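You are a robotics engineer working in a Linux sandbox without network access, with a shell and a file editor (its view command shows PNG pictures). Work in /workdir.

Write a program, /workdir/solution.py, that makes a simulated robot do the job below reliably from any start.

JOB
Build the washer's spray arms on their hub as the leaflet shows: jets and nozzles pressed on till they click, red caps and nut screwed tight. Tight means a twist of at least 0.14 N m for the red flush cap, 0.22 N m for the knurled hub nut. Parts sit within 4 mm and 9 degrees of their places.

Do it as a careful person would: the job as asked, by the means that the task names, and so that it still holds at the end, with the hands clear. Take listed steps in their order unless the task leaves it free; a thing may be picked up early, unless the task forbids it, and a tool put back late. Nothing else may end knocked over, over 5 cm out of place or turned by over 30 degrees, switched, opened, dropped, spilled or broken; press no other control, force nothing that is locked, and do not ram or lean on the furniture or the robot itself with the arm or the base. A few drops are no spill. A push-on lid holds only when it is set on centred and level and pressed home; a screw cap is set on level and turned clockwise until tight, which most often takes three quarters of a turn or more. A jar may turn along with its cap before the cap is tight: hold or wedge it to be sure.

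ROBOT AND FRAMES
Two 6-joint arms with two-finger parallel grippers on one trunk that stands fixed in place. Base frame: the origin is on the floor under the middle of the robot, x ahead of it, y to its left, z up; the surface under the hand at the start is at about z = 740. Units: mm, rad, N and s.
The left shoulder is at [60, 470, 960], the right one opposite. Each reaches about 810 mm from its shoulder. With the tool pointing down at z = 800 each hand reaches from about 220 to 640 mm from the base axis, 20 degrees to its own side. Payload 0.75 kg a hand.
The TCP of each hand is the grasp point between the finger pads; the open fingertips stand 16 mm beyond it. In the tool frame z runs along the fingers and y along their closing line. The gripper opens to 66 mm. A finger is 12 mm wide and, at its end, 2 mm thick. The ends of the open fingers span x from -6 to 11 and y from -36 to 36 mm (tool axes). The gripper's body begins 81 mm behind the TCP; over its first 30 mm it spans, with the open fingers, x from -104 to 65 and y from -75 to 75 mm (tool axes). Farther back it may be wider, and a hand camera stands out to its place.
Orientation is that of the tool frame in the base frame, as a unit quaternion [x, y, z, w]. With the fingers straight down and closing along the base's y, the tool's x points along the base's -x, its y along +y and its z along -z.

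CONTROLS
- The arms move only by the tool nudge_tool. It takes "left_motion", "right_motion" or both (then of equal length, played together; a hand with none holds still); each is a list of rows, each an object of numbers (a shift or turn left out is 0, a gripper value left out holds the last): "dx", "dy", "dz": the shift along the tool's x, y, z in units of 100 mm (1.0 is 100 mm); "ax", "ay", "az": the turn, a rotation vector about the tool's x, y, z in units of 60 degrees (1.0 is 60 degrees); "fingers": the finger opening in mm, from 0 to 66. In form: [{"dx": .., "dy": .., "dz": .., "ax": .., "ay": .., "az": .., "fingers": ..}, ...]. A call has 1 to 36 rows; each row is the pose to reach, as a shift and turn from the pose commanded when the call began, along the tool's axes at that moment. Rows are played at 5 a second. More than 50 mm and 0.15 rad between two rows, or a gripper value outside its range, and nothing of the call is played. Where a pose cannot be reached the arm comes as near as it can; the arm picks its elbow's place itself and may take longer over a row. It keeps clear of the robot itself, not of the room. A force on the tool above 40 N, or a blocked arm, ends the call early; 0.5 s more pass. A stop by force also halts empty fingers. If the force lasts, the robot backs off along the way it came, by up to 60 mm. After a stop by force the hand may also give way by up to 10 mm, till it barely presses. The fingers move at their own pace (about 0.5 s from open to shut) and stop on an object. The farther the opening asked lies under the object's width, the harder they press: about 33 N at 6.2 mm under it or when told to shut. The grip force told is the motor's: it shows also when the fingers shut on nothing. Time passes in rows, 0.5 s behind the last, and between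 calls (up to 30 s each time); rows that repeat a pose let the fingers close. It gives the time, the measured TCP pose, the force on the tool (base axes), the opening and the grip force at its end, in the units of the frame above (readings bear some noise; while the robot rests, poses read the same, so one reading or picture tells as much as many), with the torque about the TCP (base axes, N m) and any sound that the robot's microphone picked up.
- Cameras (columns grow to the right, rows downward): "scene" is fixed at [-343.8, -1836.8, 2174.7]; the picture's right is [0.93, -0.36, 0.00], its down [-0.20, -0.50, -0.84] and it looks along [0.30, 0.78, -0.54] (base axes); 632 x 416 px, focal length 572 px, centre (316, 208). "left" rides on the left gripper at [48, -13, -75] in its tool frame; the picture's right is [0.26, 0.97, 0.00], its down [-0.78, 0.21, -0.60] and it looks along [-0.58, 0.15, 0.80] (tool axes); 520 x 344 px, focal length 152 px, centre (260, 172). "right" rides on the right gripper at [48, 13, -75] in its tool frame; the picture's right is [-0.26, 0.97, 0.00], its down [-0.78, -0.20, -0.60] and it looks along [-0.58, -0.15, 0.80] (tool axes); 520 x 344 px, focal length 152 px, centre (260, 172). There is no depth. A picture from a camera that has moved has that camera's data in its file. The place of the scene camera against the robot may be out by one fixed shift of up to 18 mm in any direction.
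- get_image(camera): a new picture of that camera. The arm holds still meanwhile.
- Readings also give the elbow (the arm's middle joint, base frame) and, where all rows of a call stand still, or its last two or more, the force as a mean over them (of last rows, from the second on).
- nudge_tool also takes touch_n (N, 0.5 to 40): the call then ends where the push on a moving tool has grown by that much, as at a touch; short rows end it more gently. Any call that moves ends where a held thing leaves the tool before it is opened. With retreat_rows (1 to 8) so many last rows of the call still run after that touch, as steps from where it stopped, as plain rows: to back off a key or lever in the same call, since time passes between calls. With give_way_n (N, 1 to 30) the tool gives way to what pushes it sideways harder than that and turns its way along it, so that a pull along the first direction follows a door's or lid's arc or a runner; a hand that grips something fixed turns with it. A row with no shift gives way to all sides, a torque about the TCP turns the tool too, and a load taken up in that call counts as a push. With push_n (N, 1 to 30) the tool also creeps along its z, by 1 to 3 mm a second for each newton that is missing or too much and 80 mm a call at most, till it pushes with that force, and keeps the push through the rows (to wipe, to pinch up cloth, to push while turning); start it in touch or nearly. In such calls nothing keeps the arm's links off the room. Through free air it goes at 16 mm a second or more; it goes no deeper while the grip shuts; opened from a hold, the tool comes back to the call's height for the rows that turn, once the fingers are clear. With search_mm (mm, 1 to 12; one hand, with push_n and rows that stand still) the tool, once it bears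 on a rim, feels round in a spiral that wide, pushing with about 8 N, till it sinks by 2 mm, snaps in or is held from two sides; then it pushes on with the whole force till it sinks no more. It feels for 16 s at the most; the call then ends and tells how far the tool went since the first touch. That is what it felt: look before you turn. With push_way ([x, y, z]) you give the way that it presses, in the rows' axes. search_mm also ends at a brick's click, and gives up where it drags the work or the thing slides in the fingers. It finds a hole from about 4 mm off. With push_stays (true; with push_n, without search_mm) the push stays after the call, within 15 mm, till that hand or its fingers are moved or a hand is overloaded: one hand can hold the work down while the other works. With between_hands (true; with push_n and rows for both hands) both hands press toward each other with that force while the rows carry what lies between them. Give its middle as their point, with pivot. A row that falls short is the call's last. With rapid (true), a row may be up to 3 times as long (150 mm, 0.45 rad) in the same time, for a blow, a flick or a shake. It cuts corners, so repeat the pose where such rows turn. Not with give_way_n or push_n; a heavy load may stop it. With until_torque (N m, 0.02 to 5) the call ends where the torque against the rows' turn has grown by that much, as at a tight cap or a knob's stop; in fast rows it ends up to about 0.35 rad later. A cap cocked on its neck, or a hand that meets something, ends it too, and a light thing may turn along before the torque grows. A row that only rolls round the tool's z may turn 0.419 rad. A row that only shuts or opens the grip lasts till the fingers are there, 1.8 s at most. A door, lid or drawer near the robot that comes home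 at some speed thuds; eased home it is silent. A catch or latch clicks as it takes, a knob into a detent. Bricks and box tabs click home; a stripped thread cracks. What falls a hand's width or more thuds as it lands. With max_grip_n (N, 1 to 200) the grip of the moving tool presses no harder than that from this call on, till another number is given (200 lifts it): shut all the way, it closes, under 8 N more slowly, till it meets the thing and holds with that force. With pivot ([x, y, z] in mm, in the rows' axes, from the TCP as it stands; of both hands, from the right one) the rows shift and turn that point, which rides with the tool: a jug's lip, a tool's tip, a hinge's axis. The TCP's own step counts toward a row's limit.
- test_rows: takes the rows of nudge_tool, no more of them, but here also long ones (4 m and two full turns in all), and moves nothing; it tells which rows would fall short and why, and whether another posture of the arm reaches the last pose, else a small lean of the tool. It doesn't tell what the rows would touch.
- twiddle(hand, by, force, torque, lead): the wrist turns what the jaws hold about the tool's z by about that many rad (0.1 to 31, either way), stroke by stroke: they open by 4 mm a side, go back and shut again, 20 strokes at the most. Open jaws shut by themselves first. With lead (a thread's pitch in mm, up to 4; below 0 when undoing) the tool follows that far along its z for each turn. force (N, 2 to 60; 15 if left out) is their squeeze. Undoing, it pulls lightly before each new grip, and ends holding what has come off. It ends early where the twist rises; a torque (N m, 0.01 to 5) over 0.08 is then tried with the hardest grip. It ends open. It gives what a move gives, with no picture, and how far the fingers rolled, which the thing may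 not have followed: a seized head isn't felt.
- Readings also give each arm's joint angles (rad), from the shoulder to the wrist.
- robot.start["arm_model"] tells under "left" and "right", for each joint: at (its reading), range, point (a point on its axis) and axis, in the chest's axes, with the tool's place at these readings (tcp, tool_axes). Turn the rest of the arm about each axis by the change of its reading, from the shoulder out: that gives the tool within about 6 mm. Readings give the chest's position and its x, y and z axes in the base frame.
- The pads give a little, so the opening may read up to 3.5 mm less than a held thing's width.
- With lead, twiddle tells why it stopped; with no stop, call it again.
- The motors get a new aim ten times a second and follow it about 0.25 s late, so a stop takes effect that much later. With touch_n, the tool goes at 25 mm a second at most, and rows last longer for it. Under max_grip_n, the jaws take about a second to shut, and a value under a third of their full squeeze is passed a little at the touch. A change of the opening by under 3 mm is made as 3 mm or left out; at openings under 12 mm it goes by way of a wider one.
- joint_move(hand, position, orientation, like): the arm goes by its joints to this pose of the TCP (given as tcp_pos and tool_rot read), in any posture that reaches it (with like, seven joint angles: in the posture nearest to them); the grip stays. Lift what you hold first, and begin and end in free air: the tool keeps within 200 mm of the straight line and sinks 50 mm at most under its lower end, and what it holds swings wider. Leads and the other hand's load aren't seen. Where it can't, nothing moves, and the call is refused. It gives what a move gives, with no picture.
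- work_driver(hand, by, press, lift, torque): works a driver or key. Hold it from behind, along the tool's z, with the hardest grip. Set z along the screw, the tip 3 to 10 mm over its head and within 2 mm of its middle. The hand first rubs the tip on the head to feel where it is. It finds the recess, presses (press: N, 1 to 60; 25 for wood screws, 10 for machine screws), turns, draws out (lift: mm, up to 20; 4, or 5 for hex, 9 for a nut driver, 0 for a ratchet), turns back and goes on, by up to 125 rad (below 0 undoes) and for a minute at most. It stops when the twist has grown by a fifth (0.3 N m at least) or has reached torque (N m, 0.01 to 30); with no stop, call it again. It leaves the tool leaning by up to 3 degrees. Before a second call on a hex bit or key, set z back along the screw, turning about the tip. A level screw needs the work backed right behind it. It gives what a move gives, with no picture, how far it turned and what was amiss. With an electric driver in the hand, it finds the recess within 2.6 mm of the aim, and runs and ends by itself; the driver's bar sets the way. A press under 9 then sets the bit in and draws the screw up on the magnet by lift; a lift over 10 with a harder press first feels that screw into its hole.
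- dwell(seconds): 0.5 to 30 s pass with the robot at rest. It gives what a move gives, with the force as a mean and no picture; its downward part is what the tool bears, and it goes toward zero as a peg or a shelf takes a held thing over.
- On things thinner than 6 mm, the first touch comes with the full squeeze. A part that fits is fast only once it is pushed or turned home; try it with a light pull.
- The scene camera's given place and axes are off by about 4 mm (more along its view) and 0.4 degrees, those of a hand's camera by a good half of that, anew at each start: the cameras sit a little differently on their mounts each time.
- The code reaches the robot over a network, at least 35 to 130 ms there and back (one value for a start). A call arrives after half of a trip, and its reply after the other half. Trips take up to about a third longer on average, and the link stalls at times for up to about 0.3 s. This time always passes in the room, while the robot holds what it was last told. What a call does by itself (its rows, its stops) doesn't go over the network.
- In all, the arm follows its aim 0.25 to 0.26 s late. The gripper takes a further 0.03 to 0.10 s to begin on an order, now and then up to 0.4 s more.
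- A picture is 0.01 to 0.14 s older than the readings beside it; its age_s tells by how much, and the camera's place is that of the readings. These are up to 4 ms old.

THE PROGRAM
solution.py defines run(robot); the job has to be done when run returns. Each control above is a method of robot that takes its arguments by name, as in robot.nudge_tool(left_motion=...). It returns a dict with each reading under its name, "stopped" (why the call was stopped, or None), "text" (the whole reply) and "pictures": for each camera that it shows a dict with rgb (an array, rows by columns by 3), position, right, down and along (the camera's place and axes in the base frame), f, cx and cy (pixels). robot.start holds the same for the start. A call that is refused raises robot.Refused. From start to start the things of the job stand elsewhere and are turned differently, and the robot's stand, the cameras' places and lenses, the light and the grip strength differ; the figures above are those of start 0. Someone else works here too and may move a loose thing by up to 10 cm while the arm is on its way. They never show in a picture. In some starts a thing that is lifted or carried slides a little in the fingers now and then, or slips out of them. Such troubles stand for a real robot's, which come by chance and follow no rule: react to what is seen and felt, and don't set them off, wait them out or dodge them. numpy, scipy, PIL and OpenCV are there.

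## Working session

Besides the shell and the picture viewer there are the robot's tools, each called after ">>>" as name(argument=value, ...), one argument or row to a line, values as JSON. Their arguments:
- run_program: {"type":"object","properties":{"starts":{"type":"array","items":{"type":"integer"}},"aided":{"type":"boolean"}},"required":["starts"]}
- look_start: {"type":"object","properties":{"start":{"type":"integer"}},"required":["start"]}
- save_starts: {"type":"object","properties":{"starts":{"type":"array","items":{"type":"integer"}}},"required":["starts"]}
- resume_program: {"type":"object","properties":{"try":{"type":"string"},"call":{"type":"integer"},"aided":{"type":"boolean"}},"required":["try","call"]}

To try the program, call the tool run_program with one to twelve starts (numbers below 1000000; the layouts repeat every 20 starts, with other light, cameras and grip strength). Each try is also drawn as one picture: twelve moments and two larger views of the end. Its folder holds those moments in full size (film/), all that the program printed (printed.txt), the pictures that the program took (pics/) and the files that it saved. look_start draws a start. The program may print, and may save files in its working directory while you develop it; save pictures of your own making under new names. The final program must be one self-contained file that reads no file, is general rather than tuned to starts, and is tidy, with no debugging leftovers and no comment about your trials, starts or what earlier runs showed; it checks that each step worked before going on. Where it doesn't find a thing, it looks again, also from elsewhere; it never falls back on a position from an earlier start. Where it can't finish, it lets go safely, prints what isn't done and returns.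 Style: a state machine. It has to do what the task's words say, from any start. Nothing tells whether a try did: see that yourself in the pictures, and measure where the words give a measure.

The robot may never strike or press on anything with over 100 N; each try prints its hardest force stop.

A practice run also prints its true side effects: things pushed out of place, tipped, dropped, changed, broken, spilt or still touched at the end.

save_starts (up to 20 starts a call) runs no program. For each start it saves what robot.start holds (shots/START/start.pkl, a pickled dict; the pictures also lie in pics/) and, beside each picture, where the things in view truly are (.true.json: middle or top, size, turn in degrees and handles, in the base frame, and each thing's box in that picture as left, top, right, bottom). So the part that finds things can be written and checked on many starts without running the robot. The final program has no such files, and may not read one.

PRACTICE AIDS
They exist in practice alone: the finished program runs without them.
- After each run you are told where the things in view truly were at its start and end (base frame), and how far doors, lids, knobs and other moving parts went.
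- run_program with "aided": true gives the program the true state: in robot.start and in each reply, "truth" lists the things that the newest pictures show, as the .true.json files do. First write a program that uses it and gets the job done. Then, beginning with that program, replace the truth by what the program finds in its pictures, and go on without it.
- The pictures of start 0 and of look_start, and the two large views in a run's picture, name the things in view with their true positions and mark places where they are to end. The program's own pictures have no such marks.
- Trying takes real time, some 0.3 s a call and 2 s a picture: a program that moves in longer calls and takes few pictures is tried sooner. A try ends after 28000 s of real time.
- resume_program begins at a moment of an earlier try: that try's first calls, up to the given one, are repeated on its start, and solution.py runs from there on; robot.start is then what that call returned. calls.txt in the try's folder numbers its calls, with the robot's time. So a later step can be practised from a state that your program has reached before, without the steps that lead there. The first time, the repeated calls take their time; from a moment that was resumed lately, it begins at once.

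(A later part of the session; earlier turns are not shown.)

```bash
cd /workdir && sed -n 420,883p src/g_job.py
```

```text
            hold.p, hold.R = R.T @ (part.p - tcp), R.T @ part.R
        view.mask(part.at(hold.kind.hull))
        return view

    def set_aside(self):
        """Finds room on the bench for the part in the hand."""
        hold, blocks = self.hold, self.obstacles(self.part)
        self.seat.shunned.add((hold.hand, hold.tilt))
        places = sorted(self.free_places(self.part), key=lambda place: self.wrist_reach(hold.hand, place) - 3 * place.match)
        self.move = cheapest(Move(cost, hold, heading, place, heading)
                             for place in places[:30] for cost, heading in [hold.best_heading(place, blocks)])
        if self.move.cost == math.inf:
            raise Setback("there is no room to put it down")
        return self.put_down

    def put_down(self):
        """Sets the held part on the bench; the more slowly if it is not seen to sit upright in the fingers."""
        hold, place, heading = self.hold, self.move.place, self.move.place_heading
        self.go(*hold.tool_pose(place.p + UP * 25, heading), rest=2)
        if not isinstance(hold, (Pinch, Askew)):
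            self.look_at_load()
        for height in (5, -1.5) if hold.seen else (17, 11, 5, -1.5):
            if not self.hand.blocked():
                self.carry(place.p + UP * height, heading, step=4, free=False)
        self.part.p, self.part.R = np.r_[self.held_at()[:2], TABLE], rot_z(heading)
        self.let_go()
        return self.choose if hold.seen else self.examine

    def line_up(self):
        """Looks at the seat from two heights and centres the part over it."""
        seat, hand, heading = self.seat, self.hand, self.move.place_heading
        local = carrier = self.carrier(seat)
        top = (seat.entry if seat.host else STUD_TOP) - seat.height
        aside = rot_z(heading) @ [0, 55 * hand.side, 0] if seat.kind.long else np.zeros(3)
        views = []
        for offset in (aside + UP * (top + (28 if seat.kind.long else 42)), UP * (top + 14)):
            p, R = self.hold.tool_pose(seat.on(local).p + offset, heading)
            if views:
                hand.line(hand.within_reach(p, R), R, rest=2)
            else:
                self.go(p, R, rest=2)
            views.append(self.look_at_load())
            if not self.hold.sound():
                seat.failures += 1
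                return self.set_aside
            local = self.measure(views, seat.host)
        if seat.host:
            carrier.R = local.R
            local.p = local.p + rot_z(heading) @ [*AIMS[seat.landings % len(AIMS)], 0]
        self.local, self.place = local, seat.on(local)
        self.carry(self.place.p + UP * (seat.entry - seat.height + 4), heading, step=5)
        hand.settle(1.3)
        if hand.blocked():
            raise Setback("it meets something above its seat")
        return self.set_on if seat.host else self.slide_on

    def slide_on(self):
        """Leads a part down the shaft or the stud, feeling round if it lands on the rim."""
        seat, hand, heading = self.seat, self.hand, self.move.place_heading
        mouth, bottom = self.place.p + UP * (seat.entry - seat.height), self.place.p[2] + PROUD.get(seat.kind, 0)
        depth = min(11.0, mouth[2] - bottom)
        steps = SEARCH_STEPS * SEARCH_WIDTHS[seat.landings % len(SEARCH_WIDTHS)]
        seat.landings += 1
        for step in steps:
            p, R = self.hold.tool_pose(mouth + [*step, -depth], heading)
            if any(step):
                hand.come_down(p, R, depth + 6, rest=2, free=False)
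            else:
                hand.line(p, R, step=3, rest=2, free=False)
            if self.held_at()[2] < mouth[2] - 0.57 * depth:
                break
        else:
            raise Setback("it does not go on")
        axis, before = self.held_at()[:2], math.inf
        while bottom + 2 < self.held_at()[2] < before - 4:
            before = self.held_at()[2]
            self.carry(np.r_[axis, max(before - 14, bottom - 1.5)], heading, step=3.5, free=False)
        if self.held_at()[2] > bottom + 9:
            self.hold.strained = True
            raise Setback("it jams on the shaft")
        seat.done = seat.kind is RING and self.held_at()[2] < bottom + 4 and self.holds_on()
        self.install()
        self.let_go()
        return self.tighten if seat.kind is NUT else self.choose if seat.done else self.check

    def install(self):
        place = self.seat.on(self.carrier(self.seat))
        self.part.p, self.part.R, self.seat.part = place.p, place.R, self.part
        self.loose.remove(self.part)

    def on_peg(self, proud, tip):
        """The tool's pose with the held part proud of its seat, when the arm has tipped under it by tip.
        Tipping wedges the arm straight on the shaft."""
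        seat, arm = self.seat, self.seat.host.kind
        askew = wrap(self.local.yaw - seat.host.on(self.hub).yaw)
        swung = Thing(arm, self.local.p, self.local.yaw - askew * tip / PLAY[arm])
        about = swung.R[:, 1] * np.sign(seat.offset)
        pivot = swung.at([0, 0, seat.height / 2])
        p = pivot + from_rotvec(about * tip) @ (seat.on(swung).p + UP * proud - pivot) + UP * 18 * tip
        for share in (1, 0.7, 0.4, 0):
            R = from_rotvec(about * tip * share) @ self.hold.tool_pose(p, self.move.place_heading)[1]
            q = self.hand.angles(p - R @ self.hold.p, R, self.hand.q[3])
            if q is not None and q[2] > 0.5:
                break
        return p - R @ self.hold.p, R

    def bear_down(self, newtons):
        """Pushes the held part onto the tipped arm. Gives how far it then is from sitting home."""
        hand, tip = self.hand, PLAY[self.seat.host.kind]
        home = self.on_peg(0, tip)[0]
        outward = (self.place.p - self.hub.p) * [1, 1, 0] / abs(self.seat.offset)
        hand.follow([self.on_peg(max((hand.pose()[0] - home)[2] - 0.5, -5), tip)], push=-newtons * (UP + tip * outward),
                    rest=2, free=False, way=[0, 1, 0, 0, 0, 0])
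        return hand.pose()[0] - home

    def land(self):
        """Lowers the held part onto its peg or stud, and on till the arm has tipped as far as its play allows."""
        seat = self.seat
        proud, play = PROUD[seat.kind], PLAY[seat.host.kind]
        self.hand.follow([self.on_peg(height, 0) for height in np.arange(proud, seat.entry - seat.height + 2, 3)[::-1]]
                         + [self.on_peg(proud, tip) for tip in np.linspace(0, play, 5)[1:]] + [self.on_peg(proud - 1.5, play)],
                         rest=2, free=False)
        self.bear_down(4)
        return self.bear_down(4)[2]

    def comes_off(self):
        """Tries the held part with a light pull."""
        self.hand.relax(rest=0)
        self.hand.line(self.hand.goal[0] + UP * (self.place.p[2] + 28 - self.held_at()[2]), step=5, rest=2, free=False)
        return self.hand.miss()[2] > -8

    def set_on(self):
        """Sets a part on its peg or stud and makes sure that it does not stand on the rim."""
        kind = self.seat.kind
        self.seat.landings += 1
        if self.land() > RIM[kind] + 0.2 * min(self.seat.landings, 5):
            if self.comes_off():
                raise Setback("it stood on the rim")
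            self.land()
        if kind is not CAP:
            return self.press
        self.install()
        self.level_arm(self.place.p + UP * PROUD[CAP], self.move.place_heading)
        return self.tighten

    def clicked(self):
        return self.seat.kind in (JET, NOZZLE) and any(sound in self.hand.heard for sound in ("snap", "click"))

    def press(self):
        """Presses a jet or a nozzle on, ever harder, till it clicks. A nozzle that stays high is off centre;
        one that goes aside or too deep is slipping off its peg."""
        seat, nozzle = self.seat, self.seat.kind is NOZZLE
        self.reviewed &= not nozzle
        for newtons in (8, 12, 16, 19) if nozzle else (8, 12, 16, 19, 22):
            miss = self.bear_down(newtons)
            if self.clicked():
                self.install()
                self.level_arm(self.place.p, self.move.place_heading)
                return self.check
            self.hold.strained = nozzle and (miss[2] < -2 or norm(miss[:2]) > 5 or newtons == 19)
            if self.hold.strained or nozzle and newtons == 12 and miss[2] > 5.5 + 0.5 * seat.landings:
                break
        raise Setback("it did not click")

    def level_arm(self, p, heading):
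        """Leads an arm back, by the part held on it near p, to lie level and straight, and lets go."""
        seat = self.seat
        across = seat.host.on(self.hub).R[:, 1]
        self.carry(p + across * (across @ (self.straight_place(seat).p - p)), heading, step=3, free=False)
        self.swing_arm(seat)
        self.let_go()

    def swing_arm(self, seat):
        """Notes that the arm under a seat has followed the part held on it."""
        arm, lever = seat.host.part, (self.held_at() - self.hub.p) * np.sign(seat.offset)
        arm.R = rot_z(math.atan2(lever[1], lever[0]))
        for other in self.seats:
            if other.part and other.host is seat.host:
                other.part.p = other.on(arm).p

    def plan_strokes(self, seat, sweeps):
        """The hold, first heading and sweep that suit a seated part best."""
        place, blocks = seat.on(self.carrier(seat)), self.obstacles(seat.part)
        plans = []
        for sweep in sweeps:
            for (hand, tilt), (cost, heading) in Options(self.hands, place, blocks, 30, sweep).ways.items():
                plans.append((cost + 6 / (sweep + 0.1) + (hand is not self.hand), Hold(hand, place.kind, tilt), heading, sweep))
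        cost, *plan = min(plans, key=lambda plan: plan[0])
        if cost == math.inf:
            raise Setback("no hand can take hold of it")
        return plan

    def straddle(self, part, hold, heading):
        """Brings the open fingers round a part of the assembly."""
        self.use(hold.hand)
        self.go(*hold.tool_pose(part.p + UP * 30, heading), fingers=part.kind.jaws, rest=2)
        sight([self.shoot()], part, 5 if self.seat.host else 2, 1.0)
        self.hand.line(*hold.tool_pose(part.p, heading), step=5)

    def stroke(self, heading, sweep, stiff):
        """Turns the held part clockwise in short pieces till it resists. Gives the twist after each piece."""
        hand, middle, twists = self.hand, self.held_at(), []
        while len(twists) < round(sweep / PIECE):
            headings = heading - PIECE * (len(twists) + np.array([1, 2, 3]) / 3)
            hand.follow([self.hold.tool_pose(middle, h) for h in headings], rest=0, free=False)
            twists.append(hand.torque[2])
            if twists[-1] > stiff and len(twists) > 1 or abs(hand.miss() @ rot_z(headings[-1])[:, 0]) > 4:
                break
        return twists

    def tighten(self):
        """Turns a cap or the nut stroke by stroke till it resists, and does so again under a fresh grip."""
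        seat, part = self.seat, self.seat.part
        plan, first, sweep = self.plan_strokes(seat, (8 * PIECE, 6 * PIECE, 3 * PIECE))
        hand, floor, resisted = plan.hand, seat.on(self.carrier(seat)).p[2], False

        def height():
            return floor + max(PROUD[part.kind] - PITCH[part.kind] * seat.turned / (2 * math.pi), 0)

        part.p[2] = height()
        self.straddle(part, plan, first)
        while seat.turned < 2 * math.pi * (PROUD[part.kind] / PITCH[part.kind] + 3 + seat.failures):
            part.p[2] = height()
            sight([self.shoot()], part, 3.5 if seat.host else 2, 0.5)
            hand.goal = plan.tool_pose(part.p, first)
            hand.settle(1.8, 2)
            self.grip(Hold(hand, part.kind, plan.tilt), part.p)
            stiff = 0.11 + 0.005 * hand.squeeze
            twists = self.stroke(first, sweep, stiff)
            turned = len(twists) * PIECE
            seat.turned += turned
            part.p = self.held_at()
            if seat.host:
                self.swing_arm(seat)
            if resisted and twists[-1] > stiff and len(twists) <= 3:
                hand.relax(rest=0)
                if seat.host:
                    self.level_arm(np.r_[part.p[:2], floor], yaw_tilt(hand.goal[1])[0])
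                else:
                    self.let_go()
                return self.check
            resisted = twists[-1] > stiff
            self.hold = None
            hand.relax(rest=0)
            hand.set_fingers(part.kind.jaws, 2)
            back = np.linspace(first - turned, first, 2 * len(twists) + 1)[1:]
            hand.follow([plan.tool_pose(part.p, heading) for heading in back])
        raise Setback("it does not get tight")

    def check(self):
        """Looks whether the part sits on its seat."""
        seat = self.seat
        place = seat.on(self.carrier(seat))
        seen = Thing(seat.kind, place.p, place.yaw)
        if not sight([self.shoot()], seen, 4 if seat.host else 1.5, 3) or seen.p[2] > place.p[2] + 3.5:
            raise Setback("it is not seen sitting home")
        seat.part.p, seat.part.R = place.p, seen.R
        seat.done = True
        return self.choose

    def standing(self, views, seat):
        """The part that pictures show on a seat, or None, and how far it stands proud of it."""
        place = seat.on(self.measure(views, seat.host) if seat.host else self.hub)
        found = find_on_axis(views, place, seat.entry - seat.height + 8)
        return found, found.p[2] - place.p[2] if found else math.inf

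    def review(self):
        """Looks from three sides whether the nozzles sit home and upright; work on one can lift its neighbours."""
        seats = [seat for seat in self.seats if seat.kind is NOZZLE]
        for half in (seats[:3], seats[3:]):
            self.seat, self.part = half[1], half[1].part
            views = self.look_around(self.part.p, 160)
            for seat in half:
                found, proud = self.standing(views, seat)
                seat.done = proud < HOME and found.lean < LEAN
        self.reviewed = True
        return self.choose

    def square_up(self):
        """Squeezes a part on its seat along the way that it leans, which stands it upright."""
        seat, part = self.seat, self.part
        seat.squarings += 1
        blocks, across = self.obstacles(part), math.atan2(part.R[0, 2], -part.R[1, 2])
        holds = [Hold(hand, part.kind, tilt) for hand in self.hands for tilt in TILTS]
        plans = [(hold.cost(part.p, across + turn, blocks, 30) + (hold.hand is not self.hand) + 12 * math.sin(turn) ** 2,
                  hold, across + turn) for hold in holds for turn in np.radians(np.arange(0, 360, 15))]
        cost, hold, heading = min(plans, key=lambda plan: plan[0])
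        if cost == math.inf:
            raise Setback("no hand can take hold of it")
        self.straddle(part, hold, heading)
        self.hand.settle(1.6)
        self.grip(hold, part.p)
        self.let_go()
        return self.search

    def align(self):
        """Leads the arms straight where they are askew within their play."""
        self.aligned, self.part = True, self.seat.part
        for seat in self.seats:
            if seat.kind.long:
                self.lead_straight(seat)
        return self.choose

    def lead_straight(self, seat):
        """Looks at an arm from above one end and leads it by that end. That may ease the nut, which is then tried again."""
        straight = seat.on(self.hub)
        cost, hold, heading, end = self.end_grip(straight, self.obstacles(seat.part))
        if cost == math.inf:
            return
        self.use(hold.hand)
        overshoot = 0.0
        for attempt in range(3):
            self.go(*hold.tool_pose(straight.p + end + UP * 55, heading), fingers=seat.kind.jaws, rest=2)
            seen = self.measure([self.shoot()], seat)
            skew = wrap(seen.yaw - straight.yaw, math.pi)
            if abs(skew) < SKEW:
                break
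            self.seats[-1].done = False
            overshoot -= np.clip(skew, -0.02, 0.02) if attempt else 0.0
            aim = target = seen.p + rot_z(overshoot) @ end
            self.hand.line(*hold.tool_pose(seen.p + end, heading), step=6)
            self.hand.set_fingers(0, 4)
            self.hold = hold
            for _ in range(3):
                miss = (self.held_at() - target) @ straight.R[:, 1]
                if abs(miss) > 0.7:
                    aim = aim - miss * straight.R[:, 1]
                    self.carry(aim, heading, rest=2, free=False)
            self.let_go()

    def recover(self):
        """Backs away from a setback, and goes on with the part in the hand or looks for it."""
        seat, hand = self.seat, self.hand
        hand.relax()
        if self.hold and not seat.part:
            self.part.p = np.r_[self.held_at()[:2], TABLE]
            if self.clicked():
                self.install()
        if seat.part or not self.holds_on():
            self.hold = None
            hand.set_fingers(self.part.kind.jaws if self.part else 66)
        self.back_off()
        if self.hub is None:
            return self.survey if seat.failures < ATTEMPTS else self.finish
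        if self.hold:
            again = seat.failures % 6 and seat.failures < ATTEMPTS and self.move.place.p[2] > TABLE + 5
            return self.line_up if again and not self.hold.strained else self.set_aside
        return self.search

    def look_around(self, p, distance, tilt=30):
        hand = self.hand if norm(p - shoulder(self.hand.side)) < 700 else self.hands[int(p[1] < 0)]
        turn = 17 * ((self.seat.failures + 1) % 3 - 1)
        return self.look_from(hand, [self.pose_to_see(hand, p, swing + turn, tilt, distance) for swing in (0, 50, -50)])

    def blank_assembly(self, views):
        for view, thing in itertools.product(views, [self.hub] + self.mounted()):
            view.mask(thing.at(thing.kind.hull))
        return views

    def find_loose(self, views, kind):
        """Looks in pictures for one more part on the bench."""
        return take_stock(self.blank_assembly(views), self.hub, self.loose, [kind], ASTRAY)

    def find_toppled(self, views, part):
        """Looks in pictures for an arm or the nut, whose outlines change as they topple, near where it was."""
        kind, seen = part.kind, None
        if kind.long:
            seen = find_lie(views, kind, part.footing)
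        elif kind is NUT:
            seen = find_posture(views, kind, find_lump(views, kind, part.footing, self.hub, self.loose))
        return [Thing(kind, seen.footing, seen.yaw)] if seen and seen.match > 0.6 else []

    def search(self):
        """Looks for a part: on its seat, then near where it was, then all over the bench."""
        seat = self.seat
        self.part = part = self.part or Thing(seat.kind, self.hub.p)
        if seat.failures >= ATTEMPTS:
            return self.finish
        if part in self.loose:
            self.loose.remove(part)
        place = seat.on(self.carrier(seat))
        if part.kind is seat.kind and norm((part.p - place.p)[:2]) < 25:
            found, proud = self.standing(self.look_around(place.p, 160), seat)
            if found:
                part.p, part.R = found.p, found.R
                return self.square_up if found.lean > LEAN and seat.squarings < 3 else self.take_up(proud)
        seat.part = None
        views = self.look_around(part.footing, 290, 15)
        near = [thing for thing in self.find_loose(views, part.kind) if norm(thing.p - part.footing) < 230]
        found = near or self.find_toppled(views, part) or self.find_loose(self.view_bench(), part.kind)
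        if not found:
            raise Setback("it was not found again")
        self.loose += found
        self.part = found[0]
        return self.choose if part.kind.long and self.part.match > 0.85 else self.examine

    def examine(self):
        """Looks from three sides which way up a loose part is."""
        part = self.part
        if not part.kind.all_round:
            return self.choose
        if part.kind.long:
            seen = find_lie(self.blank_assembly(self.look_around(part.p, 290, 15)), part.kind, part.p)
        else:
            seen = find_posture(self.look_around(part.p, 170), part.kind, part.p)
        if seen is None:
            raise Setback(f"the {part.kind.name} is not seen clearly")
        self.posture, part.p, part.R = seen, seen.footing, rot_z(seen.yaw)
        if part.kind.long:
            upright = seen.R[2, 2] > 0.99 and abs(seen.R[2, 0]) < 0.03 and seen.p[2] < TABLE + 6
        else:
            upright = seen.R[2, 2] > 0.7 or part.kind is SPACER and seen.R[2, 2] < -0.7
        return self.choose if upright else self.turn_up

    def turn_up(self):
        """Takes a toppled part with the hand tilted one way, to set it down with the hand tilted the other way."""
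        part, blocks, plans = self.part, self.obstacles(self.part), []
        self.seat.failures += 1
        free, plan = self.free_places(part), plan_levelling if part.kind.long else plan_righting
        for hand in self.hands:
            places = sorted(free, key=lambda place: abs(self.wrist_reach(hand, place) - 290) - 4 * place.match)
            plans += plan(hand, part.kind, self.posture, places[:60 if part.kind.long else 24:3], blocks)
        take, self.move = min(plans, key=lambda plan: plan[1].cost, default=(None, Move(math.inf)))
        if self.move.cost == math.inf or self.seat.failures > ATTEMPTS:
            raise Setback(f"the {part.kind.name} has toppled, and no hand can stand it up")
        self.use(take.hand)
        self.go(*take.tool_pose(part.p + UP * 45, self.move.pick_heading), fingers=take.kind.jaws, rest=2)
        views = [self.shoot()]
        adjust(views, [self.posture], (4, 3, 2, 1.5), [spread(3, 0.7, 0.01 if part.kind.long else 1e-5)], wobbles_of(views))
        part.p = self.posture.footing
        self.pick(take, *take.tool_pose(part.p, self.move.pick_heading))
        self.hold = self.move.hold
        return self.put_down

    def take_up(self, proud):
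        """Goes on with a part that was found on its seat, standing proud of it by so much."""
        seat = self.seat
        if seat.kind in PITCH and proud < PROUD[seat.kind] + 3.5:
            seat.part = self.part
            return self.tighten
        if seat.kind is RING or proud < HOME and (seat.part or not seat.host):
            seat.part, seat.done = self.part, True
        else:
            seat.part = None
            self.loose.append(self.part)
        return self.choose

    def finish(self):
        """Lowers what is still held till it rests on something, lets go and takes the hand clear."""
        if self.hold:
            for _ in range(int(self.held_at()[2] - TABLE) // 6):
                if not self.hand.blocked():
                    self.hand.line(self.hand.goal[0] - UP * 6, step=3, free=False)
            self.let_go()
        self.park()
        return None

    def report(self):
        missing = [seat.kind.name for seat in self.seats if not seat.done]
        print("Not done: " + ", ".join(missing) if missing else "The spray arms are built.")


def run(robot):
    Job(robot).run()
```

```bash
cd /workdir && cat src/b_hand.py && cat src/c_parts.py && cat mkres.py plansim.py
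```

```text
# ---------------------------------------------------------------- moving a hand

PAD = np.array([3.5, 0.0, 11.0])                         # middle of the pads' ends, tool frame
STIFFNESS = np.array([48, 260, 227, 78, 80, 12.0])       # N m per rad of each joint's servo
SAG = np.array([0, 2.4, 2.2, 15, 13, 0]) * 1e-3          # rad per N m of gravity
FRICTION = np.array([4, 11, 6.5, 1.5, 1, 1.5]) * 1e-3    # rad by which a joint trails its command
LEARNING = np.array([0.6, 0.6, 0.5, 0.4, 0.35, 0.4])     # share of a joint's miss that is corrected
JOINT_RANGE = np.array([[-2.9, -1.7, 0.36, -2.9, -1.7, -2.9], [2.9, 1.215, 2.9, 2.9, 2.1, 2.9]])


class Setback(Exception):
    """A step did not go as planned."""


def true_pose(side, q, errors):
    """The TCP's pose at the motor angles q, given the arm's errors: 6 joint offsets, 4 joint
    compliances, 3 shifts and 2 leans of its foot, and 3 turns of its camera."""
    p, R = forward(side, q + joint_errors(side, q, errors))
    lean = from_rotvec([*errors[13:15], 0])
    return shoulder(side) + errors[10:13] + lean @ (p - shoulder(side)), lean @ R


def joint_errors(side, q, errors):
    return errors[:6] + np.r_[0, errors[6:10], 0] * gravity_torque(side, q)


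class Hand:
    """One arm, steered joint by joint with its sag and friction allowed for."""

    def __init__(self, robot, name):
        self.robot, self.name = robot, name
        self.side = 1 if name == "left" else -1
        self.errors = np.zeros(18)
        self.way = np.zeros(6)
        self.forth, self.back = FRICTION.copy(), -FRICTION
        self.heard, self.adrift = "", True
        self.read(robot.start)
        self.command = self.q - SAG * gravity_torque(self.side, self.q)
        self.goal = self.pose()

    def read(self, reply):
        def reading(key):
            return np.array(reply[f"{self.name}_{key}"], float)

        axes = Rotation.from_quat(reading("tool_rot")).as_matrix()
        self.q = fit_angles(self.side, reading("joint angles")[[0, 1, 3, 4, 5, 6]],
                            reading("tcp_pos"), axes, 100)
        self.force = reading("mean force" if f"{self.name}_mean force" in reply else "force")
        self.torque = reading("wrist_torque")
        self.opening, self.squeeze = float(reading("opening")), float(reading("finger_force"))
        self.heard += str(reply.get("heard", ""))

    def pose(self, q=None):
        return true_pose(self.side, self.q if q is None else q, self.errors)

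    def angles(self, p, R, roll=0.0):
        """Motor angles that truly bring the TCP to a pose; None where there are none."""
        lean, foot = from_rotvec([*self.errors[13:15], 0]), shoulder(self.side)
        q = inverse(self.side, foot + lean.T @ (p - foot - self.errors[10:13]), lean.T @ R, roll)
        if q is None:
            return None
        q = q - joint_errors(self.side, q - joint_errors(self.side, q, self.errors), self.errors)
        return q if (q > JOINT_RANGE[0]).all() and (q < JOINT_RANGE[1]).all() else None

    def azimuth(self, p):
        return math.atan2(p[1] - shoulder(self.side)[1], p[0] - shoulder(self.side)[0])

    def send(self, commands, fingers=None, **options):
        """Plays joint commands as rows of the tool."""
        p0, R0 = forward(self.side, self.command)
        rows = []
        for q in commands:
            p, R = forward(self.side, q)
            step = np.r_[R0.T @ (p - p0) / 100, to_rotvec(R0.T @ R) / rad(60)]
            rows.append(dict(zip(("dx", "dy", "dz", "ax", "ay", "az"), step.tolist())))
            if fingers is not None:
                rows[-1]["fingers"] = float(np.clip(fingers, 0, 66))
        reply = self.robot.nudge_tool(**{f"{self.name}_motion": rows}, **options)
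        self.read(reply)
        self.command = commands[-1]
        stopped = reply["stopped"] or next((key for key in reply if "out of reach" in key), None)
        if stopped:
            self.command, self.goal = self.q - SAG * gravity_torque(self.side, self.q), self.pose()
            self.adrift = True
            raise Setback(stopped.split(";")[0])

    def drive(self, path, fingers=None, rest=1, push=None, free=True, way=None, **options):
        """Leads the joints along a path, each ahead by what it trails in the way it goes. With push,
        the pads bear on with that force. In free air, what is missing at the end corrects that lead."""
        commands, last, previous, turned_at = [], self.q, self.command, self.q
        for q in path:
            moves = abs(q - last) > 0.0025
            now = np.where(moves, np.sign(q - last), self.way) if way is None else np.array(way, float)
            turned_at = np.where(now != self.way, last, turned_at)
            self.way, last = now, np.where(moves, q, last)
            lead = (self.forth * (1 + now) + self.back * (1 - now)) / 2
            command = q - SAG * gravity_torque(self.side, q) + lead
            if push is not None:
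                p, R = forward(self.side, q)
                command += jacobian(self.side, q, p + R @ PAD)[:3].T @ push / 1000 / STIFFNESS
            (p0, R0), (p1, R1) = forward(self.side, previous), forward(self.side, command)
            steps = 1 + int(max(norm(p1 - p0) / 40, norm(to_rotvec(R0.T @ R1)) / 0.13,
                                abs(command - previous).max() / 0.2))
            commands += list(np.linspace(previous, command, steps + 1)[1:])
            previous = command
        commands += [previous] * rest
        for i in range(0, len(commands), 36):
            self.send(commands[i:i + 36], fingers, **options)
        if free:
            lesson = np.clip(path[-1] - self.q, -0.012, 0.012) * LEARNING * (abs(path[-1] - turned_at) > 0.007)
            self.forth = np.clip(self.forth + lesson * (self.way > 0), FRICTION - 0.012, FRICTION + 0.012)
            self.back = np.clip(self.back + lesson * (self.way < 0), -FRICTION - 0.012, 0.012 - FRICTION)

    def angles_after(self, last, p, R):
        """The angles for a pose that follow on the angles last. A straight wrist is a chance to unwind."""
        return self.angles(p, R, last[3] if abs(last[4]) > 0.1 else 0.0)

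    def track(self, poses, last):
        path = []
        for p, R in poses:
            last = self.angles_after(last, p, R)
            if last is None:
                raise Setback(f"the {self.name} hand cannot reach {p.round()}")
            path.append(last)
        return path

    def follow(self, poses, **options):
        path = self.track(poses, self.q)
        self.goal = poses[-1]
        self.drive([q for q in path[:-1] if abs(q[4]) > 0.1] + path[-1:], **options)

    def line(self, p, R=None, step=10.0, **options):
        p0, R0 = self.goal
        turn = np.zeros(3) if R is None else to_rotvec(R0.T @ R)
        steps = max(1, math.ceil(max(norm(p - p0) / step, norm(turn) / 0.1)))
        self.follow([(p0 + (p - p0) * s, R0 @ from_rotvec(turn * s))
                     for s in np.linspace(0, 1, steps + 1)[1:]], **options)

    def within_reach(self, p, R):
        """The position nearest to p, toward the shoulder or away from it, that the hand reaches with these axes."""
        wrist = (p - R[:, 2] * WRIST_TO_TCP - shoulder(self.side)) * [1, 1, 0]
        way = wrist / norm(wrist) * (-1 if norm(wrist) > 260 else 1)
        return next((p + by * way for by in range(0, 240, 3) if self.angles(p + by * way, R) is not None), p)

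    def rise(self, q, by):
        """Joint path straight up from the angles q, as far as the reach allows."""
        (p, R), path = self.pose(q), [q]
        for dz in np.linspace(0, by, math.ceil(by / 25) + 1)[1:]:
            q = self.angles_after(path[-1], self.within_reach(p + UP * dz, R), R)
            if q is not None and (abs(q[4]) > 0.15 or dz == by):
                path.append(q)
        return path

    def travel(self, p, R, shortfall, **options):
        """Goes up, across by the joints, and straight down to a pose.
        shortfall(p, R) tells how much higher the hand has to be to pass a pose safely."""
        up = self.rise(self.q, shortfall(*self.pose()))
        down = self.rise(*self.track([(p, R)], np.zeros(6)), shortfall(p, R))[::-1]
        steps = math.ceil(max(abs(down[0] - up[-1]) * [25, 25, 18, 9, 12, 9]))
        across = np.linspace(up[-1], down[0], steps + 1)[1:-1]
        for _ in range(2):
            poses = [self.pose(q) for q in across]
            lifts = np.array([shortfall(*pose) for pose in poses])
            for i, q in enumerate(across):
                lift = max(lifts - 18 * np.maximum(abs(np.arange(len(lifts)) - i) - 1, 0))
                q[1] -= lift / max(norm((poses[i][0] - shoulder(self.side))[:2]), 250)
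        self.goal = p, R
        self.drive(up[1:] + list(across) + down, **options)

    def miss(self):
        return self.pose()[0] - self.goal[0]

    def blocked(self):
        return self.miss()[2] > 3.5 and self.force[2] > 8

    def come_down(self, p, R, run_up=8.0, **options):
        """Reaches a pose from run_up above it, with every joint under way."""
        above, q = self.track([(self.within_reach(p + UP * run_up, R), R), (p, R)], self.q)
        start = np.where(abs(above - q) > 0.008, above, q - 0.008 * np.where(self.way < 0, -1, 1))
        self.goal = p, R
        self.drive([start, *np.linspace(start, q, 2 + int(run_up / 4))], **options)

    def settle(self, tolerance, tries=3):
        for _ in range(tries):
            if norm(self.miss() * [1, 1, 0.5]) < tolerance or self.blocked():
                break
            self.come_down(*self.goal)

    def set_fingers(self, opening, rest=3):
        self.send([self.command] * rest, opening)

    def relax(self, **options):
        """Takes the load off the joints where they stand."""
        self.goal = self.pose()
        self.drive([self.q], free=False, way=np.zeros(6), **options)

    def anchor(self):
        """Tells the robot, in free air, which pose counts as commanded, if a stop has left that in doubt."""
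        if self.adrift:
            p, R = forward(self.side, self.command)
            self.read(self.robot.joint_move(hand=self.name, position=p.tolist(),
                                            orientation=Rotation.from_matrix(R).as_quat().tolist()))
            self.adrift = False


# ---------------------------------------------------------------- the parts (mm)

def circle(radius, x=0.0, y=0.0):
    a = np.linspace(0, 2 * math.pi, max(24, int(5 * radius)), endpoint=False)
    return np.c_[x + radius * np.cos(a), y + radius * np.sin(a)]


def outline(quarter):
    """Closed anticlockwise line, a point each mm, from its first quarter."""
    quarter = np.array(quarter, float)
    half = np.vstack([quarter, quarter[::-1] * [-1, 1]])
    corners = np.vstack([half, -half, half[:1]])
    run = np.r_[0, np.cumsum(np.linalg.norm(np.diff(corners, axis=0), axis=1))]
    at = np.arange(0, run[-1] - 0.5, 1.0)
    return np.c_[np.interp(at, run, corners[:, 0]), np.interp(at, run, corners[:, 1])]


def lathe(profile, x=0.0, z=0.0):
    return np.vstack([np.c_[c, np.full(len(c), z + h)] for r, h in profile for c in [circle(r, x)]])


# How the inside of an edge differs from its outside, as weights of red, green and blue.
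DARK, BLUISH, BRASS, ANY = (-0.33, -0.33, -0.33), (-2.0, 0.0, 1.8), (1.2, 0.5, -1.2), None
BLUE, RED, YELLOW, GREEN = (-1.0, 0.0, 0.6), (0.6, -1.0, 0.0), (0.45, 0.3, -1.0), (-0.7, 0.6, -0.3)


class Body:
    """A convex piece, seen by its silhouette."""

    def __init__(self, points, colour):
        self.points, self.colour, self.x = points, colour, round(points[:, 0].mean())

    def edges(self, view, p, R):
        points = self.points @ R.T + p
        pixels, depth = view.project(points)
        if depth.min() < 15:
            return np.zeros((0, 3)), np.zeros((0, 2))
        ring = cv2.convexHull(pixels.astype("f4"), returnPoints=False)[:, 0]
        ring = np.r_[ring, ring[0]]
        run = np.r_[0, np.cumsum(np.linalg.norm(np.diff(pixels[ring], axis=0), axis=1))]
        at = np.arange(1.0, run[-1], 2.0)
        side = np.searchsorted(run, at) - 1
        along = (pixels[ring[side + 1]] - pixels[ring[side]]) / np.diff(run)[side, None]
        return np.array([np.interp(at, run, c) for c in points[ring].T]).T, along[:, ::-1] * [1, -1]


class Wall:
    """An upright wall along a line: its foot shows where it faces the camera, else its top."""

    def __init__(self, line, foot, top, colour, near_only=False):
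        self.line, self.foot, self.top, self.colour = line, foot, top, colour
        self.near_only, self.x = near_only, round(line[:, 0].mean())
        along = np.roll(line, -1, 0) - np.roll(line, 1, 0)
        self.along = np.c_[along / np.linalg.norm(along, axis=1)[:, None], np.zeros(len(line))]
        self.outward = np.cross(self.along, UP)

    def edges(self, view, p, R):
        eye = R.T @ (view.position - p)
        facing = ((eye[:2] - self.line) * self.outward[:, :2]).sum(1) > 0
        points = np.c_[self.line, np.where(facing, self.foot, self.top)] @ R.T + p
        pixels, depth = view.project(points)
        along = view.project(points + self.along @ R.T)[0] - pixels
        length = np.linalg.norm(along, axis=1) + 1e-6
        spaced = np.diff(np.cumsum(length.clip(0, 2.5)) // 2.5, prepend=0) > 0
        keep = spaced & (depth > 15) & (eye[2] > np.where(facing, self.foot, self.top) + 3) & (facing | (not self.near_only))
        return points[keep], (along[:, ::-1] * [-1, 1] / length[:, None])[keep]


class Face(Wall):
    """A circle on a round part's top, or with z at 0 on its underside; it shows when turned to the camera."""

    def __init__(self, radius, z, colour=DARK):
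        super().__init__(circle(radius), z, z, colour)

    def edges(self, view, p, R):
        return super().edges(view, p, R if self.top else R @ rot_x(math.pi))


class Slab(Wall):
    """A wall round a flat piece that may be seen from above, from below or edge on."""

    def edges(self, view, p, R):
        sides = Wall.edges(self, view, p, R), Wall.edges(self, view, p + R[:, 2] * self.top, R @ rot_x(math.pi))
        return tuple(map(np.vstack, zip(*sides)))


class Kind:
    """What is known of one sort of part. Its frame is at the middle of its underside.
    pieces are what the cameras see of it upright, and all_round what they see of it whichever way up it is;
    blocks, as (x, half length, half width, rounding, top), are the room it takes."""

    def __init__(self, name, length, width, height, pieces, blocks=None, grip_height=5.0, colour=None, all_round=()):
        self.name, self.length, self.width, self.height = name, length, width, height
        self.pieces, self.grip_height, self.colour, self.all_round = pieces, grip_height, colour, all_round
        self.blocks = np.array(blocks or [(0, 0, 0, width / 2, height)], float)
        self.long = length > width
        self.jaws = min(66.0, width + 16.0)
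        rim = pieces[0].line[::10] if self.long else circle(width / 2)[::int(width / 4)]
        self.underside = np.c_[rim, np.zeros(len(rim))]
        self.hull = np.vstack([self.underside, self.underside + UP * self.blocks[0, 4]])

    def middle_height(self, quarters):
        """How high its middle is over the bench when it has toppled by so many quarter turns."""
        return (self.width if quarters % 2 else self.height) / 2

    def drawn_as(self, pieces):
        drawn = copy.copy(self)
        drawn.pieces = pieces
        return drawn

    def fitted_with(self, seats):
        """The looks of an arm that carries the parts of some seats in place of their pegs."""
        return self.drawn_as([piece for piece in self.pieces if piece.x not in [seat.offset for seat in seats]] + [
            Body(seat.kind.pieces[0].points + [seat.offset, 0, seat.height], seat.kind.colour) for seat in seats])


def coloured(name, profile, colour, faces=(), grip_height=5.0):
    width, body = 2 * max(r for r, _ in profile), Body(lathe(profile), colour)
    return Kind(name, width, width, profile[-1][1], [body], None, grip_height, colour, [body, *faces])


WASH_LINE = outline([(172, 0), (172, 7), (167, 14), (158, 17), (38, 20), (16, 26), (0, 26)])
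RINSE_LINE = outline([(146, 0), (146, 4), (140, 9.5), (34, 10.5), (12, 21), (0, 21)])
JET_PEGS, CAP_STUDS, NOZZLE_PEGS = (50, -50, 95, -95), (153, -153), (130, 90, 50, -50, -90, -130)
SHAFT_TOP, STUD_TOP = 115.0, 129.0

HUB = Kind("hub", 110, 110, STUD_TOP, [Wall(outline([(55, 0), (55, 55), (0, 55)]), 0, 6, DARK)],
           [(0, 55, 55, 0, 11), (0, 0, 0, 27, 30), (0, 6, 9, 0, SHAFT_TOP), (0, 0, 0, 4, STUD_TOP)])
JET = coloured("blue jet", [(9.4, 0), (9.4, 12), (7.3, 15.5), (3.5, 18)], BLUE)
NOZZLE = coloured("yellow nozzle", [(7.8, 0), (7.8, 11.5), (4, 17)], YELLOW, [Face(2, 16.5)])
CAP = coloured("red cap", [(13.4, 0), (13.4, 14.5), (12.4, 16)], RED)
SPACER = coloured("green spacer", [(17, 0), (17, 26)], GREEN, grip_height=8)
RING = Kind("white ring", 40, 40, 9, [Wall(circle(20), 0, 9, ANY), Wall(circle(11.5), 9, 9, ANY)], None, 2)
NUT = Kind("hub nut", 36, 36, 17,
           [Wall(circle(17.5), 3.5, 17, ANY), Wall(circle(17.5), 17, 17, ANY, near_only=True),
            *[Wall(circle(radius), 16.4, 16.4, DARK) for radius in (4.4, 4.5, 4.6)]],
           all_round=[Body(lathe([(15.5, 0), (17.5, 3.5), (17.5, 17)]), ANY), Face(17.5, 17, ANY), Face(15, 0, ANY),
                      Face(4.5, 16.4), Face(4.5, 0)])
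WASH_ARM = Kind("wash arm", 344, 52, 33,
                [Wall(WASH_LINE, 0, 24, BLUISH), Wall(outline([(9.8, 0), (9.8, 6.8), (0, 6.8)]), 24, 24, ANY),
                 *[Wall(circle(2.5, x), 33, 33, DARK) for x in JET_PEGS]],
                [(0, 154, 0, 19, 24), (0, 14, 0, 26, 24), *[(x, 0, 0, 5.5, 33) for x in JET_PEGS + CAP_STUDS]], 6,
                all_round=[Slab(WASH_LINE, 0, 24, BLUISH),
                           *[Body(lathe([(5.5, 24), (5.5, 33)], x), ANY) for x in JET_PEGS + CAP_STUDS]])
BRASS_PEGS = [Body(lathe([(4, 16), (4, 23), (3, 24)], x), BRASS) for x in NOZZLE_PEGS]
RINSE_ARM = Kind("rinse arm", 292, 42, 24, [Wall(RINSE_LINE, 0, 16, DARK), *BRASS_PEGS],
                 [(0, 136, 0, 10.5, 16), (0, 6, 0, 21, 16), *[(x, 0, 0, 4, 24) for x in NOZZLE_PEGS]], 3,
                 all_round=[Slab(RINSE_LINE, 0, 16, DARK), *BRASS_PEGS])


class Thing:
    """One part, and where it is thought to be."""

    def __init__(self, kind, p, yaw=0.0):
        self.kind, self.p, self.R = kind, np.array(p, float), rot_z(yaw)
        self.match = 0.0

    @property
    def yaw(self):
        return math.atan2(self.R[1, 0], self.R[0, 0])

    @property
    def lean(self):
        return norm(self.R[:2, 2])

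    @property
    def footing(self):
        """The place on the bench under its middle."""
        return np.r_[self.at([0, 0, self.kind.height / 2])[:2], TABLE]

    def at(self, points):
        return np.asarray(points, float) @ self.R.T + self.p

    def blocks(self):
        """Rows of x, y, the cosine and sine of the turn, half length, half width, rounding and top."""
        own, way = self.kind.blocks, np.array([math.cos(self.yaw), math.sin(self.yaw)])
        return np.c_[self.p[:2] + own[:, :1] * way, np.tile(way, (len(own), 1)), own[:, 1:4], self.p[2] + own[:, 4]]


def gaps(points, blocks):
    """Level and upright distances from each point to each block, negative inside."""
    dx, dy = points[:, :1] - blocks[:, 0], points[:, 1:2] - blocks[:, 1]
    along = np.maximum(abs(dx * blocks[:, 2] + dy * blocks[:, 3]) - blocks[:, 4], 0)
    across = np.maximum(abs(dy * blocks[:, 2] - dx * blocks[:, 3]) - blocks[:, 5], 0)
    return np.hypot(along, across) - blocks[:, 6], points[:, 2:] - blocks[:, 7]


def blocks_of(things):
    return np.vstack([thing.blocks() for thing in things] + [[(1e4, 0, 1, 0, 0, 0, 0, 0)]])


def room_around(thing, others):
    """The level distance from a thing to the nearest of some others."""
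    return gaps(thing.at(np.vstack([thing.kind.underside, [0, 0, 0]])), blocks_of(others))[0].min()
# dev: mkres.py RUN START SEAT [extra.py] -> solution.py that resumes at the first choose of that seat
from dv import *
import base64,subprocess
L,N=load(int(sys.argv[1]),int(sys.argv[2])); seat=int(sys.argv[3].lstrip('@'))
i,_,k=[x for x in N if x[0]<=seat and 'cal' in x[2]][-1] if sys.argv[3][0]=='@' else [x for x in N if x[1]=='<choose' and x[2]['seat']==min(seat,17)][-(seat>17)]
st=dict(L[0][2]); st['pictures']={n:{a:(np.asarray(b).tolist()) for a,b in p.items() if a!='rgb'} for n,p in st['pictures'].items()}; st.pop('truth',None)
last={}
for h in('left','right'):
    j=i
    while not(isinstance(L[j][2],dict) and h+'_tcp_pos' in L[j][2]): j-=1
    last.update({a:b for a,b in L[j][2].items() if a.startswith(h)})
st0={a:b for a,b in st.items()}
blob=base64.b64encode(pickle.dumps((st0,last,k))).decode()
subprocess.run(['./mk.sh'])
open('solution.py','a').write('''
import base64
def _run(robot):
    st0,last,k=pickle.loads(base64.b64decode("%s"))
    robot.start=st0; LOG[0]=('start',{},st0); J=Job(robot); KK={x.name:x for x in list(globals().values()) if isinstance(x,Kind)}
    def th(t):
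        x=Thing(KK[t[0]],t[1]); x.R=t[2].copy(); return x
    J.hub=th(k['hub']); J.loose=[th(t) for t in k['loose']]
    for s,t in zip(J.seats,k['mounted']): s.part=th(t); s.done=True
    for h in J.hands:
        h.errors,J.cameras[h].mount_error,J.cameras[h].white,h.forth,h.back=k['cal'][h.name]
        h.read(last); h.command=h.q-SAG*gravity_torque(h.side,h.q); h.goal=h.pose(); h.anchor()
    J.hand=[h for h in J.hands if h.name==k['hand']][0]
    J.survey=J.choose
    if 'hook' in globals(): hook(J)
    J.run()
'''%blob+(open(sys.argv[4]).read() if len(sys.argv)>4 else ''))
print('resume try=%s call=%d'%(last_ if 0 else '%03d_start%s'%(int(sys.argv[1]),sys.argv[2]),i))
# dev: planning-only simulation of the whole job with disturbed layouts
from rj import *
import time
def disturb(J,rng,part):
    for tries in range(50):
        a=rng.uniform(0,6.28); new=Thing(part.kind,part.p+rng.uniform(30,100)*np.array([np.cos(a),np.sin(a),0]),part.yaw+rng.normal()*.25)
        d=new.p-J.hub.p; others=[t for t in J.loose+[J.hub]+J.mounted() if t is not part]
        if -195<d[0]<260 and abs(d[1])<490 and room_around(new,others)>3 and min(room_around(t,[new]) for t in others)>3 and min(norm((new.p-shoulder(s))[:2]) for s in(1,-1))<730:
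            part.p,part.R=new.p,new.R; return
def play(J,rng,log,rate):
    seen=set()
    for n in range(80):
        J.reviewed=True
        if all(s.done for s in J.seats): return True
        try: st=J.choose()
        except Setback as e: log.append('!%s %s at %s'%(J.seat.kind.name,e,(J.part.p-J.hub.p).round())); return False
        if st.__name__!='fetch': log.append('%s %s %s'%(st.__name__,(J.part.p-J.hub.p).round(),round(math.degrees(J.part.yaw)))); return False
        if J.part not in seen and rng.random()<(rate*2 if J.part.kind.long else rate):
            seen.add(J.part); disturb(J,rng,J.part); continue
        m=J.move
        if m.place.p[2]>TABLE+5:
            if m.cost>25: log.append('%s(%.0f)'%(J.part.kind.name,m.cost))
            J.install(); J.seat.done=True
        else:
            if J.seat.failures: log.append('%s>%d,%d*'%(J.part.kind.name,*(m.place.p-J.hub.p)[:2]))
            J.part.p,J.part.R=m.place.p.copy(),m.place.R.copy()
    return False
if 'tight' in sys.argv:
    sys.argv.remove('tight'); old=Job.fits_on_bench
    Job.fits_on_bench=lambda J,pl: old(J,pl) and pl.at(pl.kind.underside)[:,0].min()>J.hub.p[0]-215
rate=float(sys.argv[1])
for a in sys.argv[2:]:
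    run,s=map(int,a.split(':')); L,N=load(run,s); k=[k for i,t,k in N if t=='>choose'][0]; del N
    J=job(L,k); log=[]; t0=time.time(); ok=play(J,np.random.default_rng(s+int(rate*1000)),log,rate); print(s,ok,' '.join(log),'%.0fs'%(time.time()-t0),flush=True)
```

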